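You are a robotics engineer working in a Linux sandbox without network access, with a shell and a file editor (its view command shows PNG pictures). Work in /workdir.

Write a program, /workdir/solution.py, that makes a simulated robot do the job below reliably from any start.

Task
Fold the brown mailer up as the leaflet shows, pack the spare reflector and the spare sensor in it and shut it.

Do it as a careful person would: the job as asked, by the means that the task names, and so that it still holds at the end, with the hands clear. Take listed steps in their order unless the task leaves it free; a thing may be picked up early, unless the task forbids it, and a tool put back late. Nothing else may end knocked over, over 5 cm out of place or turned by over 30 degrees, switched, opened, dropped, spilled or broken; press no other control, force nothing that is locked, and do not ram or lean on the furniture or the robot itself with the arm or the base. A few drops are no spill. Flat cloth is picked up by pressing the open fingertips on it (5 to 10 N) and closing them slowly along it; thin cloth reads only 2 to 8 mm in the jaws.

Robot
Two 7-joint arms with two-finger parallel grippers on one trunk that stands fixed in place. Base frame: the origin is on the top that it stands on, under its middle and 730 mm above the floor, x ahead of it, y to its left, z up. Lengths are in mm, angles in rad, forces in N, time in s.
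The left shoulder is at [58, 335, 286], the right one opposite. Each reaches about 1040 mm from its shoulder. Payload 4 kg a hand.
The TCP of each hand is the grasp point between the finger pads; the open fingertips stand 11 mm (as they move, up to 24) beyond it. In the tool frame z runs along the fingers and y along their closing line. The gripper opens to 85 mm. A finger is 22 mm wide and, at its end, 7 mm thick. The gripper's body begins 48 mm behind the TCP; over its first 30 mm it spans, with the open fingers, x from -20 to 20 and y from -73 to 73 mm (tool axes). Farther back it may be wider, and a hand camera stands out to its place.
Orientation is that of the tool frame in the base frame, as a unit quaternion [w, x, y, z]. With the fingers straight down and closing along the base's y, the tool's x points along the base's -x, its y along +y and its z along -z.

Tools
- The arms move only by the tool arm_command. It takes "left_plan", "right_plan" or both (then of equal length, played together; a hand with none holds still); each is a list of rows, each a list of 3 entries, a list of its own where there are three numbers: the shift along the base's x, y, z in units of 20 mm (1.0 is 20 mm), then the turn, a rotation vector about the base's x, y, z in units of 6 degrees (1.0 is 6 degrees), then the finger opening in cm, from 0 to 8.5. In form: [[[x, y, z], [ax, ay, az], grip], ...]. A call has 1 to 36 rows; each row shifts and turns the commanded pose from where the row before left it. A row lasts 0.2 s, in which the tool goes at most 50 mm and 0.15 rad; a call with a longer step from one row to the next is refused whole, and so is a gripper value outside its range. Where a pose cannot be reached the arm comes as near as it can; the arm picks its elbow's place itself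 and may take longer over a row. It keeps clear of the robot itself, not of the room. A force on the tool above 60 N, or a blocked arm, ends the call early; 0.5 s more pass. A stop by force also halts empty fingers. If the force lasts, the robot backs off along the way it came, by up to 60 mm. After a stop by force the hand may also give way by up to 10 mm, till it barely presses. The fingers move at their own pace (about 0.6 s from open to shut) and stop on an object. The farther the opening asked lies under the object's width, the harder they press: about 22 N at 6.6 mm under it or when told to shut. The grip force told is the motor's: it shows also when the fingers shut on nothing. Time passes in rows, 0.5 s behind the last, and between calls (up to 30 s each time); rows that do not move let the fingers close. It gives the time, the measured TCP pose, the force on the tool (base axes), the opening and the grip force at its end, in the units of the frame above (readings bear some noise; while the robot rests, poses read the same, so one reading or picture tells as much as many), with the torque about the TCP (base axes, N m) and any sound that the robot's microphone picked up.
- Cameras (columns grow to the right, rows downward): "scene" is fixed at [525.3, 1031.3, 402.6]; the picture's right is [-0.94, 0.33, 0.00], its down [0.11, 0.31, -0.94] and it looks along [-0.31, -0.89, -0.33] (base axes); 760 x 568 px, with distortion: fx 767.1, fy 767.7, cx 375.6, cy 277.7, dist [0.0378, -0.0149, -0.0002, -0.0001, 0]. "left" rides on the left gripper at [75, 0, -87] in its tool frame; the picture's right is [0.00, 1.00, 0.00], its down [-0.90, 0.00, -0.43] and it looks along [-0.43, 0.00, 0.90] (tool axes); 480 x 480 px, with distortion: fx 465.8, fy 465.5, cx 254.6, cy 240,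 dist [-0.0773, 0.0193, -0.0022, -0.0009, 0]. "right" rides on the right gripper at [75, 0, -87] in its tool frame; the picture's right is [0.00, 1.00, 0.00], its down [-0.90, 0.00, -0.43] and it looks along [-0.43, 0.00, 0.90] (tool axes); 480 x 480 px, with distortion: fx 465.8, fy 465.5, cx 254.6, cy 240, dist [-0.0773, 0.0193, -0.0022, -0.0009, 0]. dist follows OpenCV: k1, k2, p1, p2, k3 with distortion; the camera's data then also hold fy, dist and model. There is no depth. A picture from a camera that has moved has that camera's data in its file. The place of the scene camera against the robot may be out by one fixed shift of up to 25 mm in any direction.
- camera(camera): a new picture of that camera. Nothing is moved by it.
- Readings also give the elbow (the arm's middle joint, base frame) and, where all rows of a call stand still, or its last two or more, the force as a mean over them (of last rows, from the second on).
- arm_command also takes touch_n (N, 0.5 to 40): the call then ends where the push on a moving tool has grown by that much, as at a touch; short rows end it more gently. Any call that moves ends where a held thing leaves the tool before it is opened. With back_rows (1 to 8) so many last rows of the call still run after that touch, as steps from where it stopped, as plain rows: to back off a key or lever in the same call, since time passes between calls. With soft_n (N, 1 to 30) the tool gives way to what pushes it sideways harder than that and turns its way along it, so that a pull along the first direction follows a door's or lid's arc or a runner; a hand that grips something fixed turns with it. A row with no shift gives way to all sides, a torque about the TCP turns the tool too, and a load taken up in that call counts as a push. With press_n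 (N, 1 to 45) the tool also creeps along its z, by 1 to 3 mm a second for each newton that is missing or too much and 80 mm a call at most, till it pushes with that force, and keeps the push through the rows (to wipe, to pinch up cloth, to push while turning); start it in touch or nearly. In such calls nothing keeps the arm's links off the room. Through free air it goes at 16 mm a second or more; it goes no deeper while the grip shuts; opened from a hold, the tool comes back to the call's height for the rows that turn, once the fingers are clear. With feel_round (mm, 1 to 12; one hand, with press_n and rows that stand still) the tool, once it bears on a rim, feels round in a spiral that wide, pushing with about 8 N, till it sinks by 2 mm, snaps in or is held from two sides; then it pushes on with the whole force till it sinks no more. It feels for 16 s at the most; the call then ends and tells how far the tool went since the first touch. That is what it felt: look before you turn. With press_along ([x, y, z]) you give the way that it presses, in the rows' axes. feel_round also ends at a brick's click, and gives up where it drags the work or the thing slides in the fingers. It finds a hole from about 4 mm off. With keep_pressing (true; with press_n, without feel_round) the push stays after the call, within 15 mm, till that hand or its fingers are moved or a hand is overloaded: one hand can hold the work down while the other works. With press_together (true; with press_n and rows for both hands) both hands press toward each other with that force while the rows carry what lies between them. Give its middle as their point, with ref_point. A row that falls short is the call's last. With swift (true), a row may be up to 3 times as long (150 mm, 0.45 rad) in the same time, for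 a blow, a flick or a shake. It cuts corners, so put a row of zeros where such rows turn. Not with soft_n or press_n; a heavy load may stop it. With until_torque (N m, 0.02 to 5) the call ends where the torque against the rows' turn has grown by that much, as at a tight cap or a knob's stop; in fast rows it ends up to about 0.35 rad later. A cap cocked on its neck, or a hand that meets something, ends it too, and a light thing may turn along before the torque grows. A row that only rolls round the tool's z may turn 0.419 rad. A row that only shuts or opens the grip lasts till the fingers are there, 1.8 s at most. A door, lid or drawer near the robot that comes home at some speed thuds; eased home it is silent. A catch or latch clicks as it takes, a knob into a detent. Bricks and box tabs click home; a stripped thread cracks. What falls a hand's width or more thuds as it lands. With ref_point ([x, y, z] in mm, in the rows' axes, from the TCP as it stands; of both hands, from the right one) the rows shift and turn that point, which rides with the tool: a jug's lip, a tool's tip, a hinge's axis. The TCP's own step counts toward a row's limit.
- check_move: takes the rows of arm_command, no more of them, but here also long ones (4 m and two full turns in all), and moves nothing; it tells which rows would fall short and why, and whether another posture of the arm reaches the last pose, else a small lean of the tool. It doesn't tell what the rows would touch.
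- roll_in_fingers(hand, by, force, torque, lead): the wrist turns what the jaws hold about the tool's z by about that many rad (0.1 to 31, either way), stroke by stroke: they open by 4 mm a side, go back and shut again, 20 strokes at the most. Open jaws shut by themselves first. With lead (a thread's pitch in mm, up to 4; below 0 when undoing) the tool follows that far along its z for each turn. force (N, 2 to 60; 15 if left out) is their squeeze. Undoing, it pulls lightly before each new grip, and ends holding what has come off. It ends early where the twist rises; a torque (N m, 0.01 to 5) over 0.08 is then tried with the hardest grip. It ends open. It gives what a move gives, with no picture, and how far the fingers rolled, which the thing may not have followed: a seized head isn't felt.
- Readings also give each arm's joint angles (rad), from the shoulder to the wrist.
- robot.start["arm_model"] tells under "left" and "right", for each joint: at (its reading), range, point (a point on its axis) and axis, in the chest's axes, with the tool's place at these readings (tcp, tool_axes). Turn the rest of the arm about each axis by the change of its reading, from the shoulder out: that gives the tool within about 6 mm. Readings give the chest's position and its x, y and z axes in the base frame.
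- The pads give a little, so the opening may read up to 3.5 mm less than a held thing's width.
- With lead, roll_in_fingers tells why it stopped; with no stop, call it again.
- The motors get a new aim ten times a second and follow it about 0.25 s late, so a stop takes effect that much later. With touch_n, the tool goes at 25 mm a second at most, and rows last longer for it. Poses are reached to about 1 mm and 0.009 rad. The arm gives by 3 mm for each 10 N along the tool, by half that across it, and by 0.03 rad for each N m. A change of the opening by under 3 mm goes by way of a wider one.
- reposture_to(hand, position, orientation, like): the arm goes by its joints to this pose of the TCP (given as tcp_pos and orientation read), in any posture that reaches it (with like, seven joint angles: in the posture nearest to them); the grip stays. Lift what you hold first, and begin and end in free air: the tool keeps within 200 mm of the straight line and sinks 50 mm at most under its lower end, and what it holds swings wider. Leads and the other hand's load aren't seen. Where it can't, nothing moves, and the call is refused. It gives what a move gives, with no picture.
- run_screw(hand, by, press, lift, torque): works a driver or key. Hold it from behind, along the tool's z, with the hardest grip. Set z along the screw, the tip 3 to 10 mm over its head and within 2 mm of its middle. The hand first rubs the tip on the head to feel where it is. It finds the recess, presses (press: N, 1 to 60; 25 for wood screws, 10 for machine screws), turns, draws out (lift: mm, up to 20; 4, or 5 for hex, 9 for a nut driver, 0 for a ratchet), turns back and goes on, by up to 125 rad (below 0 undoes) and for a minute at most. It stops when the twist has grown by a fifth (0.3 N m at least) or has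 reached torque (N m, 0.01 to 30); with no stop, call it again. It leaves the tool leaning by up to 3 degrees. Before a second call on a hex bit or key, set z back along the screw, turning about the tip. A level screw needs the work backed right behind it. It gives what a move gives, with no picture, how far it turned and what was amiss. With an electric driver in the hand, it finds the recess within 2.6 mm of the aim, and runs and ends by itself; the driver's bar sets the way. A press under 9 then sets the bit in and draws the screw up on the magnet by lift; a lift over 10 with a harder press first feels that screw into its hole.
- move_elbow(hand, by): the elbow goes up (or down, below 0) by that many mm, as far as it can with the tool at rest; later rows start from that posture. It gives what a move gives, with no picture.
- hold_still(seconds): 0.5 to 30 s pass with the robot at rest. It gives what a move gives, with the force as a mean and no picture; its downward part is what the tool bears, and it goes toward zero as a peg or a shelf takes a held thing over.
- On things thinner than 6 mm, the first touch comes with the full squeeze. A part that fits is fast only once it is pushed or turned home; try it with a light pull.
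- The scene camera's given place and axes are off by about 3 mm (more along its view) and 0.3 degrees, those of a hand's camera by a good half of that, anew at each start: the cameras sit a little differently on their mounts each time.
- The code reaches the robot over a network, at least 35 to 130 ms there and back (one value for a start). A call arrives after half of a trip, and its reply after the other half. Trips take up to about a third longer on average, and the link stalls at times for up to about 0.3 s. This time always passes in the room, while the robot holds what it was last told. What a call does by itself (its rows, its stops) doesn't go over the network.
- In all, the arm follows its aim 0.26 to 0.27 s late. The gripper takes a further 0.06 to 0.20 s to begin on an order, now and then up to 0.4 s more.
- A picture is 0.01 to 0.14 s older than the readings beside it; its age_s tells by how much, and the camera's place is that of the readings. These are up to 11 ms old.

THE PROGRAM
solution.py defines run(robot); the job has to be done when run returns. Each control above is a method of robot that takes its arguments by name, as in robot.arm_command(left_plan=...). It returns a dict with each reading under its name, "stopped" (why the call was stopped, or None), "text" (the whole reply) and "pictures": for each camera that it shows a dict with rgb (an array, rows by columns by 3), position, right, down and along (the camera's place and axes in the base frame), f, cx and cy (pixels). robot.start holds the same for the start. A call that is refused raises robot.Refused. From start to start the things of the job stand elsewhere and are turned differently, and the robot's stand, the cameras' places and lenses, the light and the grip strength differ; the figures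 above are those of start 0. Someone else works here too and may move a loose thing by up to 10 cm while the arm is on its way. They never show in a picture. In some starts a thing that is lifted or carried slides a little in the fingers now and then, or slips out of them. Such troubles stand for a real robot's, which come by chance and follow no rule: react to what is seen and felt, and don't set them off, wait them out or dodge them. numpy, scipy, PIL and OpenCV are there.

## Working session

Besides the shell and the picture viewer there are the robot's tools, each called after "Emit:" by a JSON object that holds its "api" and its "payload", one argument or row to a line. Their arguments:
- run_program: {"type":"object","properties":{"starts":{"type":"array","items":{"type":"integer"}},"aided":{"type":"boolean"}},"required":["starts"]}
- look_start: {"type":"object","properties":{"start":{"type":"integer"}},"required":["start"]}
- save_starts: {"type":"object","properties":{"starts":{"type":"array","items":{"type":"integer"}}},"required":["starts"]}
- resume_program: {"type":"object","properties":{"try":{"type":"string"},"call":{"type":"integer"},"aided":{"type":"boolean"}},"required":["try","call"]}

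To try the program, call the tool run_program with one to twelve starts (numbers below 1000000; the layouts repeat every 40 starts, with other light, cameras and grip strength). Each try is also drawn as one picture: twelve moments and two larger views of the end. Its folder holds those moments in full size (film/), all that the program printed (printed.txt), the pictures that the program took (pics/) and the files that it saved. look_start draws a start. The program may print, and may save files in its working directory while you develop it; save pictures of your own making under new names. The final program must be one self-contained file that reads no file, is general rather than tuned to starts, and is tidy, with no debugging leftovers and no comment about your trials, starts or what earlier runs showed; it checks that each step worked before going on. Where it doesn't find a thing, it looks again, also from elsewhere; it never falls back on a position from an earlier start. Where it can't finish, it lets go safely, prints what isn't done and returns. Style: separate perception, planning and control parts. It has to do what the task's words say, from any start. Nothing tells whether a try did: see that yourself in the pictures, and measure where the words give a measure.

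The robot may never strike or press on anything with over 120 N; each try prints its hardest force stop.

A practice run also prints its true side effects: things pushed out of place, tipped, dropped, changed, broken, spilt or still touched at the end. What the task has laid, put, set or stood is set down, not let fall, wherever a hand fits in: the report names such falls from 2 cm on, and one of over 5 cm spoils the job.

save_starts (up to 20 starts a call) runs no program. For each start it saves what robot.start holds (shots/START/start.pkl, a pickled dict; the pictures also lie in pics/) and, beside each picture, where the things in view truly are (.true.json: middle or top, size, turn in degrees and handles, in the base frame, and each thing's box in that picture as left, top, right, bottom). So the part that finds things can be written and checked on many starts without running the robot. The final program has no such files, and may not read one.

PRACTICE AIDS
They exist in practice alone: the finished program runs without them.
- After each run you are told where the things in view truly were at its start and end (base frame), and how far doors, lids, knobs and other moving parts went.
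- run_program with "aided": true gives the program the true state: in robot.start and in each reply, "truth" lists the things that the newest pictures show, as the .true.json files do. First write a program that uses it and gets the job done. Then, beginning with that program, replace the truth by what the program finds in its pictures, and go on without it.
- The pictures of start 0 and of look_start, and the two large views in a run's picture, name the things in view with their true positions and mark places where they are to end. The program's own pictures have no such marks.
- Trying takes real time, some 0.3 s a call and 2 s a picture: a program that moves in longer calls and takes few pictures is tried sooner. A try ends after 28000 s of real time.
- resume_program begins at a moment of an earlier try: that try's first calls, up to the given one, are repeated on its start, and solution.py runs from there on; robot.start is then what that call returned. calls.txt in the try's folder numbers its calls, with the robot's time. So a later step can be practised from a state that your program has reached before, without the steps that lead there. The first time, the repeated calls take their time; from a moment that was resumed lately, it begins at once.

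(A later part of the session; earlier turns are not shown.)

```bash
cd /workdir && ls && wc -l src/*
```

```text
L.sh
dev
keep
log.txt
mk.py
mk.sh
pics
runs
shots
solution.py
src
start0
tab.py
   144 src/a_head.py
    98 src/a_model.py
    83 src/b_items.py
   291 src/b_see.py
   184 src/c_control.py
   355 src/c_plan.py
    60 src/dbg.py
   697 src/e_job.py
  1912 total
```

```bash
cd /workdir && cat src/c_control.py
```

```text
# ------------------------------------------------------------------------------------------
# Control
# ------------------------------------------------------------------------------------------


class StepFailed(Exception):
    """A step did not come out as it should."""


class DeadEnd(Exception):
    """Trying the step again will not help."""


class Arms:
    """Takes the hands through waypoints (position, rotation, opening); None keeps an entry as it is."""

    ROWS = 36
    CRUISE = 150
    HOME = [0.79, 0.2, 1.03, 1.65, -0.17, 1.39, 0.0]

    def __init__(self, robot):
        self.robot = robot
        self.reply = robot.start
        self.aim = {hand: self.pose(hand) for hand in HANDS}
        self.grip = {hand: float(np.clip(self.opening(hand), 0, OPEN)) for hand in HANDS}
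        self.homes = {hand: vec(360, SIDE[hand] * 250, 330) for hand in HANDS}
        self.clicks = 0
        dbg_note(robot.start)  #DBG

    def pose(self, hand):
        w, x, y, z = self.reply[hand + "_orientation"]
        return vec(*self.reply[hand + "_tcp_pos"]), Rotation.from_quat([x, y, z, w]).as_matrix()

    def force(self, hand):
        return vec(*self.reply[hand + "_contact_force"])

    def opening(self, hand):
        return self.reply[hand + "_opening"]

    def swing(self, hand):  #DBG
        outward = heading(bearing(wrist_from_shoulder(hand, *self.pose(hand))) + SIDE[hand] * 90)  #DBG
        return (self.reply[hand + "_elbow"] - SHOULDER[hand]) @ outward  #DBG

    def elbow_sticks_out(self, hand, goal):
        """Whether the elbow stands outward of the wrist, and would come outward of the shoulder at goal."""
        now, then = (bearing(wrist_from_shoulder(hand, *pose[:2])) for pose in (self.here(hand), goal))
        elbow = self.reply[hand + "_elbow"] - SHOULDER[hand]
        return SIDE[hand] * (turn(UP, -now) @ elbow)[1] > 20 and SIDE[hand] * (turn(UP, then - now) @ elbow)[1] > 0

    def here(self, hand):
        return (*self.aim[hand], self.grip[hand])

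    def picture(self, camera):
        reply = self.robot.camera(camera=camera)
        dbg_note(reply, camera)  #DBG
        return reply["pictures"][camera]

    def _rows(self, paths, speed, spin):
        """Rows for each hand, the waypoint that each row leads to, and the waypoints filled in."""
        rows, filled, owner = {hand: [] for hand in paths}, {hand: [] for hand in paths}, []
        for i in range(max(map(len, paths.values()))):
            steps = {}
            for hand, path in paths.items():
                last = filled[hand][-1] if i else self.here(hand)
                new = [old if entry is None else entry for entry, old in zip(path[min(i, len(path) - 1)], last)]
                filled[hand].append(new)
                steps[hand] = new[0] - last[0], turn_vector(new[1] @ last[1].T), new[2]
            count = int(max(1, *(np.ceil(max(np.linalg.norm(shift) / speed, np.linalg.norm(twist) / spin))
                                 for shift, twist, _ in steps.values())))
            for hand, (shift, twist, opening) in steps.items():
                rows[hand] += [[(shift / count / 20).tolist(), (twist / count / 6).tolist(), opening / 10]] * count
            owner += [i] * count
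        return rows, owner, filled

    def move(self, paths, speed=45, spin=8, carrying=False, make_way=True, **options):
        """Plays the paths together, at speed mm and spin degrees a row. Tells whether they ran to their end.
        It goes on where card has left the fingers, and once where the arms are in each other's way."""
        rows, owner, filled = self._rows(paths, speed, spin)
        for first in range(0, len(owner), self.ROWS):
            plans = {hand + "_plan": rows[hand][first:first + self.ROWS] for hand in paths}
            self.reply = self.robot.arm_command(**plans, **options)
            self.clicks += sum(line.count("click") for line in self.reply["text"].split("\n") if "heard" in line)
            stopped, short = self.reply["stopped"], "out of reach" in self.reply["text"]
            dbg_note(self.reply)  #DBG
            if stopped or short:
                break
        dbg_move(self, filled)  #DBG
        for hand in paths:
            self.aim[hand] = self.pose(hand) if stopped or short else tuple(filled[hand][-1][:2])
            self.grip[hand] = filled[hand][-1][2]
        for hand in re.findall(r"\((left|right) hand\)", stopped or ""):
            self.aim[hand] = self.pose(hand)
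        released = not carrying and re.search(r"row (\d+).*left the tool", stopped or "")
        crowded = make_way and not stopped and re.search(r"row (\d+): the arm would meet the other", self.reply["text"])
        if crowded:
            self.raise_elbows()
        if released or crowded:
            rest = owner[min(first + int((released or crowded)[1]), len(owner)) - 1]
            return self.move({hand: filled[hand][rest:] for hand in paths}, speed, spin, carrying,
                             make_way and not crowded, **options)
        return not stopped and not short

    def raise_elbows(self):
        for hand in HANDS:
            with suppress(self.robot.Refused):
                self.reply = self.robot.move_elbow(hand=hand, by=300)
                dbg_note(self.reply); dbg("ELBOW", hand, "sw%.0f" % self.swing(hand))  #DBG

    def follow(self, hand, path, speed=45, spin=8, **options):
        return self.move({hand: path}, speed, spin, **options)

    def feel(self, hand, shift, force, speed=5):
        """Goes straight on by shift, or till the tool meets that force. Returns how far it went."""
        (position, rotation), length = self.aim[hand], np.linalg.norm(shift)
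        if self.follow(hand, [(position + shift, None, None)], speed, carrying=True, touch_n=force):
            return length
        gone = (self.pose(hand)[0] - position) @ shift / length
        if "row's line" in (self.reply["stopped"] or ""):
            self.aim[hand] = position + gone * shift / length, rotation
        return gone

    def trouble(self):
        return self.reply.get("stopped") or "out of reach"

    def route(self, hand, goal, height=CRUISE):
        wound = -SIDE[hand] * np.degrees(self.reply[hand + "_joint angles"][6])
        return free_route(hand, self.here(hand), goal, height, wound)

    def routes(self, goals, height=CRUISE):
        """Routes of equal length for these hands, so that they come down together."""
        paths = {hand: self.route(hand, goal, height) for hand, goal in goals.items()}
        length = max(map(len, paths.values()))
        for path in paths.values():
            path[-1:-1] = [path[-2]] * (length - len(path))
        return paths

    def travel(self, goals, height=CRUISE):
        """Goes through free air to a waypoint for each hand, and comes to rest there. What the readings then
        show of a lasting offset is taken into the aim."""
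        def go():
            return self.move({hand: path + path[-1:] * 3 for hand, path in self.routes(goals, height).items()}, spin=8.4)

        for hand, goal in goals.items():
            if self.elbow_sticks_out(hand, goal):
                self.go_home(hand)
        if not go():
            for hand in [hand for hand in goals if f"{hand} hand out of reach" in self.reply["text"]]:
                self.go_home(hand)
            if self.reply["stopped"] or not go():
                raise StepFailed(f"a hand did not get to its place ({self.trouble()})")
        for hand in goals:
            self.aim[hand] = 0.7 * self.aim[hand][0] + 0.3 * self.pose(hand)[0], self.aim[hand][1]

    def go_home(self, hand):
        """Brings the arm by its joints, high over the bench, into a plain posture with the elbow tucked in."""
        position, rotation, opening = self.here(hand)
        lifted = eased(hand, (vec(*position[:2], max(position[2], 330)), rotation, opening))
        if not self.follow(hand, [lifted]) and self.reply["stopped"]:
            raise StepFailed(f"the {hand} hand cannot rise ({self.trouble()})")
        inward = -SIDE[hand] * np.radians(bearing(self.homes[hand] - SHOULDER[hand]))
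        with suppress(self.robot.Refused):
            self.reply = self.robot.reposture_to(hand=hand, position=self.homes[hand].tolist(), orientation=[0, 1, 0, 0],
                                                 like=[float(self.HOME[0] + inward), *self.HOME[1:]])
            dbg_note(self.reply); dbg("REPOSTURE", hand, self.pose(hand)[0], "sw%.0f" % self.swing(hand), self.reply["stopped"])  #DBG
            self.aim[hand] = self.pose(hand)

    def draw_in(self):
        """Draws hands that stand far out in along their own arms, where nothing can be in the way."""
        for hand in HANDS:
            position, rotation, _ = self.here(hand)
            if SIDE[hand] * position[1] > 400:
                near = SHOULDER[hand] + 230 * heading(bearing(position - SHOULDER[hand]))
                self.follow(hand, [(vec(*near[:2], max(400, position[2] + 10)), rotation, None)], 35)

    def reaches(self, paths):
        """Asks the robot whether the hands can go along these paths together."""
        rows, _, _ = self._rows(paths, 1000, 90)
        try:
            reply = self.robot.check_move(**{hand + "_plan": rows[hand] for hand in paths})
        except self.robot.Refused:
            return False
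        NCALL[0] += 1; dbg("check", *paths, reply["text"][:200])  #DBG
        return "short" not in reply["text"]
```

```bash
cd /workdir && cat src/c_plan.py
```

```text
# ------------------------------------------------------------------------------------------
# Planning
# ------------------------------------------------------------------------------------------


def eased(hand, waypoint):
    """The waypoint, shifted level toward or from the shoulder till the arm is at ease there."""
    point, rotation, opening = waypoint
    wrist = wrist_from_shoulder(hand, point, rotation)
    outward = heading(bearing(wrist))
    point = point + max(np.sqrt(max(NEAREST ** 2 - wrist[2] ** 2, 0)) - wrist @ outward, 0) * outward
    for _ in range(30):
        if np.linalg.norm(wrist_from_shoulder(hand, point, rotation)) > FARTHEST or wrist_bend(hand, point, rotation) > MOST_BEND:
            point = point - 8 * outward
    return point, rotation, opening


def free_route(hand, start, goal, height=0, wound=0.0):
    """Waypoints up, over at that height or above, and down to goal. They turn the way that the last joint,
    wound as far as given, allows, and keep within the arm's reach."""
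    (p0, r0, _), (p1, r1, opening) = start, goal
    height = max(p0[2], p1[2], height)
    (az0, lean0), (az1, lean1) = tool_angles(r0), tool_angles(r1)
    out0, out1 = (bearing(wrist_from_shoulder(hand, p, r)) for p, r in ((p0, r0), (p1, r1)))
    twist = wrap(az1 - out1) - (wound + wrap(az0 - out0 - wound)) + out1 - out0
    path = []
    for k in np.linspace(0, 1, int(max(abs(twist) / 33, np.linalg.norm((p1 - p0)[:2]) / 130)) + 2):
        point, rotation = vec(*(p0 + k * (p1 - p0))[:2], height), turn(lean0 + k * (lean1 - lean0)) @ tool(az0 + k * twist)
        path.append(eased(hand, (point, rotation, opening if k else start[2])))
    return path + [goal]


def within_reach(hand, waypoint):
    wrist = wrist_from_shoulder(hand, *waypoint[:2])
    twist = wrap(tool_angles(waypoint[1])[0] - bearing(wrist))
    return NEAREST - 1 <= np.linalg.norm(wrist) <= FARTHEST and abs(twist) <= 150 and abs(bearing(wrist)) < 125


def frame_in_reach(hand, mailer, place, frames):
    """The first of the tool frames in which the hand reaches that place on the mailer, else the last."""
    for frame in frames:
        if within_reach(hand, tips_on(mailer.point(*place), mailer.tool(*frame), OPEN)):
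            break
    return frame


def hand_balls(waypoint):
    """Balls (x, y, z, radius) that cover the fingers, the gripper, its camera and the wrist."""
    position, rotation, opening = waypoint
    balls = [(0, k * y, z, radius) for k in (1, -1) for y, z, radius in
             ((opening / 2 + 4, 8, 11), (opening / 2 + 8, -16, 13), (opening / 2 + 18, -42, 15), (58, -75, 15))]
    balls += [(0, 0, -z, 44) for z in range(110, 340, 45)]
    balls += [(82, 0, -97, 22), (58, 28, -152, 28), (58, -28, -152, 28), (-40, 0, -100, 20)]
    balls = np.array(balls, float)
    balls[:, :3] = balls[:, :3] @ rotation.T + position
    return balls


def gap(balls, others):
    distances = np.linalg.norm(balls[:, None, :3] - others[:, :3], axis=2)
    return (distances - balls[:, None, 3] - others[:, 3]).min()


def robot_balls():
    """Balls that cover the two arms' columns and the mast between them."""
    balls = [(x, y, z, 48 if z < 220 else 68) for x, y, _ in SHOULDER.values() for z in range(10, 320, 30)]
    balls += [(0, 0, 20, 52), (25, 0, 70, 40)] + [(-0.125 * z, 0, z, 32) for z in range(70, 700, 35)]
    return np.array(balls, float)


class Site:
    """The free bench, the fixed things round it, and where on it the mailer lies at each stage of the job:
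    while flat, while the lid is rising, for packing and the wings, for the tuck flap, and for shutting.
    On a walled bench a wall stands ahead, with the leaflet's easel before it on the left."""

    def __init__(self, bench, walled):
        self.bench, self.fixed = bench, robot_balls()
        self.wall, self.lead = np.inf, 1
        places = {"flat": (280, 0), "rising": (380, 0), "wings": (280, 0), "tuck": (280, 0), "shut": (280, 0)}
        if walled:
            edge = far_edge(bench)
            self.wall, self.lead = np.percentile(edge[:, 0], 85), -1
            easel = edge[(edge[:, 0] < self.wall - 150) & (edge[:, 1] > -150)]
            slope = [(x + 25 + 0.72 * z, y, z, 20) for x, y in easel[2::5] for z in range(10, 270, 25)]
            self.fixed = np.vstack([self.fixed, *slope, (self.wall + 1e6, 0, 0, 1e6)])
            corner = easel[:, 1].min(initial=np.inf)
            y = min(corner - 280, -150)
            places = {"flat": (min(380, self.wall - 260), y), "rising": (440, y), "wings": (285, -150),
                      "tuck": (min(245, self.wall - 395), -140), "shut": (min(190, self.wall - 460), min(corner - 180, -160))}
        self.places = {stage: Mailer({"x": x, "y": y, "yaw": 90}) for stage, (x, y) in places.items()}

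    def flank(self, side, distance):
        """The y that lies that far to this side of all the places."""
        return side * (max(side * place["y"] for place in self.places.values()) + distance)

    def slide(self, mailer, goal):
        """The stations on the blank's way to goal. On a walled bench it first goes sideways, past the easel."""
        return [goal] if self.lead > 0 else [mailer.changed({"y": goal["y"]}), goal]

    def off_wall(self, waypoint):
        """The waypoint, drawn in if the hand would come near the wall."""
        balls = hand_balls(waypoint)
        return shifted(waypoint, -max((balls[:, 0] + balls[:, 3]).max() + 25 - self.wall, 0) * X)

    def obstacles(self, mailer, items=()):
        """Balls on the fixed things, on what stands up of the mailer, and on these items."""
        points = [outline.mean(0) + k * (point - outline.mean(0)) for outline in mailer.outlines().values()
                  for a, b in zip(outline, np.roll(outline, -1, 0))
                  for point in np.linspace(a, b, int(np.linalg.norm(b - a) // 25) + 2) for k in (1, 0.6, 0.2)]
        balls = [(*point, 3) for point in points if point[2] > 8]
        balls += [(*(item.centre + 10 * UP + k * item.length * heading(item.yaw)), item.width / 2)
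                  for item in items for k in (-0.3, 0, 0.3)]
        return np.vstack([self.fixed, *balls])


class Crease:
    """A point on a crease whose panel lies along flat and folds toward rise; paths for shut fingers on it."""

    def __init__(self, point, flat, rise=UP):
        self.point, self.flat, self.rise = point, flat, rise

    def along(self, angle):
        return self.flat * cos(angle) + self.rise * sin(angle)

    def at(self, angle, radius):
        return self.point + radius * self.along(angle)

    def push(self, rotation, angle, radius):
        """The fingertips on the panel's outer face."""
        inward = self.along(angle + 90)
        return tips_against(self.at(angle, radius) - inward * CARD / 2, inward, rotation)

    def sweep(self, rotation, angles, radius):
        return [self.push(rotation, angle, radius) for angle in angles]

    def beside(self, rotation, distance, height):
        """The fingertips that far from the crease and that high above the bench."""
        return tips_on(vec(*(self.point + distance * self.flat)[:2], height), rotation)

    def prop(self, rotation, angle, length, bite=0, under=20):
        """The fingers' side against the free edge of the rising panel."""
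        return self.beside(rotation, length * cos(angle) + CARD / 2 * sin(angle) + 13 - bite,
                           max(1.5, CARD / 2 + length * sin(angle) - under))


class SideWall:
    """Waypoints for the hand that rolls a side wall. The wall's folds are those of its outer panel, of the
    narrow strip on its top, and of its inner panel."""

    V = 30

    def __init__(self, mailer, side):
        self.mailer, self.side = mailer, side
        self.rotation = mailer.tool(0, 17)
        self.crease = Crease(mailer.point(side * 108, self.V, CARD / 2), side * mailer.u)

    def at(self, u, z, opening=0, tilt=0, width=0):
        """The fingertips about u and at the height z when they stand that wide; tilt leans the wrist inward."""
        rotation = self.mailer.tool(0, 17, -self.side * tilt)
        return with_grip(tips_on(self.mailer.point(self.side * u, self.V, z), rotation, width), opening)

    def astride(self, z, width):
        """The fingers open by that width, the outer one on the upright wall."""
        return self.at(110 - width / 2, z, width, width=width)

    def under_edge(self, outer, inner, clear=0):
        point = self.crease.at(outer, 70) + 62 * self.crease.along(outer + inner) + (13 + clear) * self.crease.flat
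        return tips_on(vec(*point[:2], max(4, point[2] - 25)), self.rotation)

    def on_inner_panel(self, outer, top, inner, radius, opening=0):
        """The finger that is nearer the mailer's middle on the inner panel, at these three folds."""
        along, rotation = self.crease.along, self.rotation
        point = self.crease.at(outer, 63) + 7 * along(outer + top) + radius * along(outer + top + inner)
        inward = along(outer + top + inner + 90)
        finger = -np.sign(rotation[:, 1] @ self.crease.flat)
        middle = rotation @ vec(0, finger * (opening / 2 + 3.5), 0)
        lead = ((tip_corners(opening, (finger,)) @ rotation.T - middle) @ inward).max()
        return tips_at(point - (lead + CARD / 2) * inward - middle, rotation, opening)

    def on_top(self, v, z, opening=0):
        return with_grip(tips_on(self.mailer.point(self.side * 104, v, z), self.mailer.tool(0, 12)), opening)


def front_crease(mailer, u):
    return Crease(mailer.point(u, -66.5, CARD / 2), -mailer.v)


def back_ear_crease(mailer, side):
    return Crease(mailer.point(side * 104.5, 98, CARD / 2), side * mailer.u)


def front_pinch(mailer, u, azimuth):
    """The way in to the raised front wall, ending with the wall pinched."""
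    crease, rotation = front_crease(mailer, u), mailer.tool(azimuth, 20)
    path = [tips_at(crease.at(angle, 38), rotation, opening) for angle, opening in ((48, 60), (58, 40), (66, 20), (70, 0))]
    return [drawn_back(path[0], 35)] + path


def carried(waypoint, mailer, goal):
    """The waypoint of a hand that holds the mailer, once the mailer has come to goal."""
    rotation = goal.frame @ mailer.frame.T
    return goal.origin + rotation @ (waypoint[0] - mailer.origin), rotation @ waypoint[1], waypoint[2]


def front_lift(mailer, u, frame):
    """The two strokes in which the fingers' narrow side raises the flat front wall by its edge: a short one by
    friction, and a long one from below."""
    crease, rotation = front_crease(mailer, u), mailer.tool(*frame)
    short = ((0, -7, -5), (0, -7, 3), (0, -7, 3), (0, 10, 3), (10, 13, 3), (20, 15, 3), (30, 15, 4))
    long = ((0, -3, -22), (0, -10, -14), (0, -10, -2), (10, 10, 9), (20, 10, 10), (32, 10, 13), (45, 9, 16), (57, 7, 18),
            (68, 5, 18), (80, 3, 18))
    return [[crease.beside(rotation, 63 * cos(angle) + 11 - bite, 63 * sin(angle) - under) for angle, bite, under in stroke]
            for stroke in (short, long)]


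def plan_handles(mailer, site):
    """Ways to raise the front wall and carry the blank to its place by it, the best first. Each gives the lifting
    hand's side, its place along the wall, its frame for the lift, its azimuth for the pinch, and the place and
    frame of the pinning hand."""
    goal, options = site.places["flat"], []
    fixed = site.obstacles(mailer.changed({"front": 0, ("front ear", 1): 0, ("front ear", -1): 0}))
    for side, u, azimuth, lean in product((1, -1) if site.lead > 0 else (-1,), (40, 10, -40, 70, -70), (-90, 90), (0, -10, 10)):
        _, lift = front_lift(mailer, side * u, (0, 0, side * lean))
        pinch = front_pinch(mailer, side * u, side * azimuth)[-1]
        poses = [lift[2], lift[-1], pinch]
        if not all(within_reach(HAND[side], pose) for pose in poses + [carried(pinch, mailer, goal)]):
            continue
        lifter = np.vstack([hand_balls(pose) for pose in poses])
        if gap(lifter, fixed) < 12:
            continue
        for pin_u, pin_v, pin_azimuth, pin_lean in product((0, -20, -45, -80), (45, 20), (180, -78, 0), (0, 12)):
            place, frame = (side * (u + pin_u), pin_v, CARD), (side * pin_azimuth, pin_lean)
            pin = tips_on(mailer.point(*place), mailer.tool(*frame), OPEN)
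            if abs(place[0]) > 110 or not within_reach(HAND[-side], pin):
                continue
            room = min(gap(hand_balls(pin), fixed), gap(hand_balls(pin), lifter))
            if room > 10:
                cost = (abs(lean) + pin_lean + abs(u - 40) / 8 + abs(pin_u) / 4 + (azimuth > 0) * 5
                        + (pin_azimuth != 180) * 6 + max(0, 25 - room) - side)
                options.append((cost, side, side * u, (0, 0, side * lean), side * azimuth, place, frame))
    return [option[1:] for option in sorted(options, key=lambda option: option[0])]


def between(mailer, goal, share):
    values = {name: mailer[name] + share * (goal[name] - mailer[name]) for name in ("x", "y")}
    return mailer.changed({**values, "yaw": mailer["yaw"] + share * wrap(goal["yaw"] - mailer["yaw"])})


def turning_stations(mailer, site):
    """The poses through which a blank that faces the robot slides into the open and turns round clockwise."""
    if not mailer.faces_robot():
        return []
    stations = []
    for share in np.linspace(0, 1, 15):
        yaw = mailer["yaw"] - share * ((mailer["yaw"] - 100) % 360)
        middle = site.places["flat"].origin + vec(-150, 45, 0) + max(2.5 * share - 1.5, 0) * vec(55, 10, 0)
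        x, y, _ = middle - 60 * heading(yaw + 90)
        stations.append(mailer.changed({"x": x, "y": y, "yaw": wrap(yaw)}))
    return site.slide(mailer, stations[0]) + stations[1:]


def work_area(stations):
    """How far each cell lies from all that the flat blank sweeps on its way through the stations, from where it
    slides forward, and from where the fingers work round it at the last."""
    flat = [Mailer(station.place()) for station in stations]
    flat.append(flat[-1].changed({"x": flat[-1]["x"] + 100}))
    swept = [outline for a, b in zip(flat, flat[1:]) for share in np.linspace(0, 1, 12)
             for outline in between(a, b, share).outlines().values()]
    swept.append([flat[-2].point(u, v, 0) for u, v in ((268, -20), (268, 45), (195, 120), (-195, 120), (-268, 45), (-268, -20))])
    return cv2.distanceTransform(1 - BENCH.fill(swept), cv2.DIST_L2, 5) * BENCH.cell


def room_for(item, distances):
    """The least of the distances under the item."""
    under = BENCH.fill([item.outline()]) > 0
    return distances[under].min() if under.any() else 0.0


class Grasp:
    """A hand's hold on an item: across its width, the wrist leaning along its length toward the camera.
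    The hand may come skewed, offset along the item, or aside, so that the closing fingers slide the item."""

    def __init__(self, hand, item, half_turn, lean, skew=0, offset=0, aside=0):
        self.hand, self.item, self.half_turn, self.lean = hand, item, half_turn, lean
        self.skew, self.offset, self.aside = skew, offset, aside

    def pose(self, centre, azimuth, opening):
        """The waypoint for the item standing at centre with its length along azimuth."""
        rotation = turn(UP, azimuth) @ tool(0, self.lean)
        point = centre + self.offset * heading(azimuth) + 3 * UP + 6 * rotation[:, 2] * (1, 1, 0)
        return with_grip(tips_on(point, rotation, self.item.width), opening)

    def pick(self):
        azimuth = self.item.yaw + self.half_turn
        opening = min(OPEN, self.item.width + 26 + 2 * abs(self.aside))
        return self.pose(self.item.centre + self.aside * heading(azimuth + 90), azimuth + self.skew, opening)

    def hover(self):
        return drawn_back(self.pick(), 70)

    def put(self, centre, azimuth):
        return self.pose(centre, azimuth, self.item.width - 8)


def plan_grasps(item, obstacles, bench, leans):
    """Holds on the item that the hands can take, the best first."""
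    options, spare = [], (OPEN - item.width) / 2 - 5
    for hand, half_turn, lean, skew, offset, aside in product(HANDS, (0, 180), leans, (0, 12, -12, 22, -22), (0, 15),
                                                              (0, spare, -spare)):
        grasp = Grasp(hand, item, half_turn, lean, skew, offset, aside)
        pick = grasp.pick()
        if abs(aside) + abs(skew) > spare + 12 or not all(within_reach(hand, pose) for pose in (pick, grasp.hover(), shifted(pick, 35 * UP))):
            continue
        balls = hand_balls(pick)
        room = gap(balls, obstacles)
        if room > 5:
            columns, rows = np.clip(BENCH.cells(balls).astype(int), 0, np.array(bench.shape[::-1]) - 1).T
            awkward = abs(lean) * (2 if lean < 0 else 1) + 2.5 * abs(skew) + offset + 1.5 * abs(aside)
            across = max(0, -SIDE[hand] * item.centre[1])
            options.append((awkward + across / 4 + 2 * (~bench[rows, columns]).sum() + 2 * max(0, 25 - room), grasp))
    return [grasp for _, grasp in sorted(options, key=lambda option: option[0])]


def plan_spots(item, free, site, side):
    """Places on that side of the mailer's where the item can wait, its length pointing ahead; the best first."""
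    wanted = vec(265, site.flank(side, 320), 0)
    spots = [Item(item.name, (x, site.flank(side, y)), 0) for x in range(190, 420, 15) for y in range(230, 560, 15)]
    spots = [spot for spot in spots if room_for(spot, free) > 18]
    return sorted(spots, key=lambda spot: np.linalg.norm(spot.centre - wanted))


def way_to_spot(grasp, spot, height=35):
    """The way of the lifted item from where it lies to above the spot."""
    start = shifted(with_grip(grasp.pick(), grasp.item.width - 8), height * UP)
    return free_route(grasp.hand, start, shifted(grasp.put(spot.centre, spot.yaw), height * UP))[:-1]


def slot_in(mailer, item, side):
    return mailer.point(side * (60 - 0.55 * item.width), 5, CARD)


def way_to_slot(grasp, mailer, side):
    """The way of the lifted item: low to the mailer's side, then over the side wall to above its slot."""
    azimuth, near = mailer["yaw"] - 90, np.sign((grasp.item.centre - mailer.origin) @ mailer.u)
    gate = Item(grasp.item.name, mailer.point(near * 215, -12, 0), azimuth)
    low, slot = way_to_spot(grasp, gate), grasp.put(slot_in(mailer, grasp.item, side), azimuth)
    over = shifted(slot, 84 * UP)
    high = (vec(*low[-1][0][:2], over[0][2]), *over[1:])
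    return low + [high, shifted(over, -8 * mailer.v), over]


def way_is_free(hand, way, obstacles):
    return all(within_reach(hand, pose) and gap(hand_balls(pose), obstacles) > 5 for pose in way)
```

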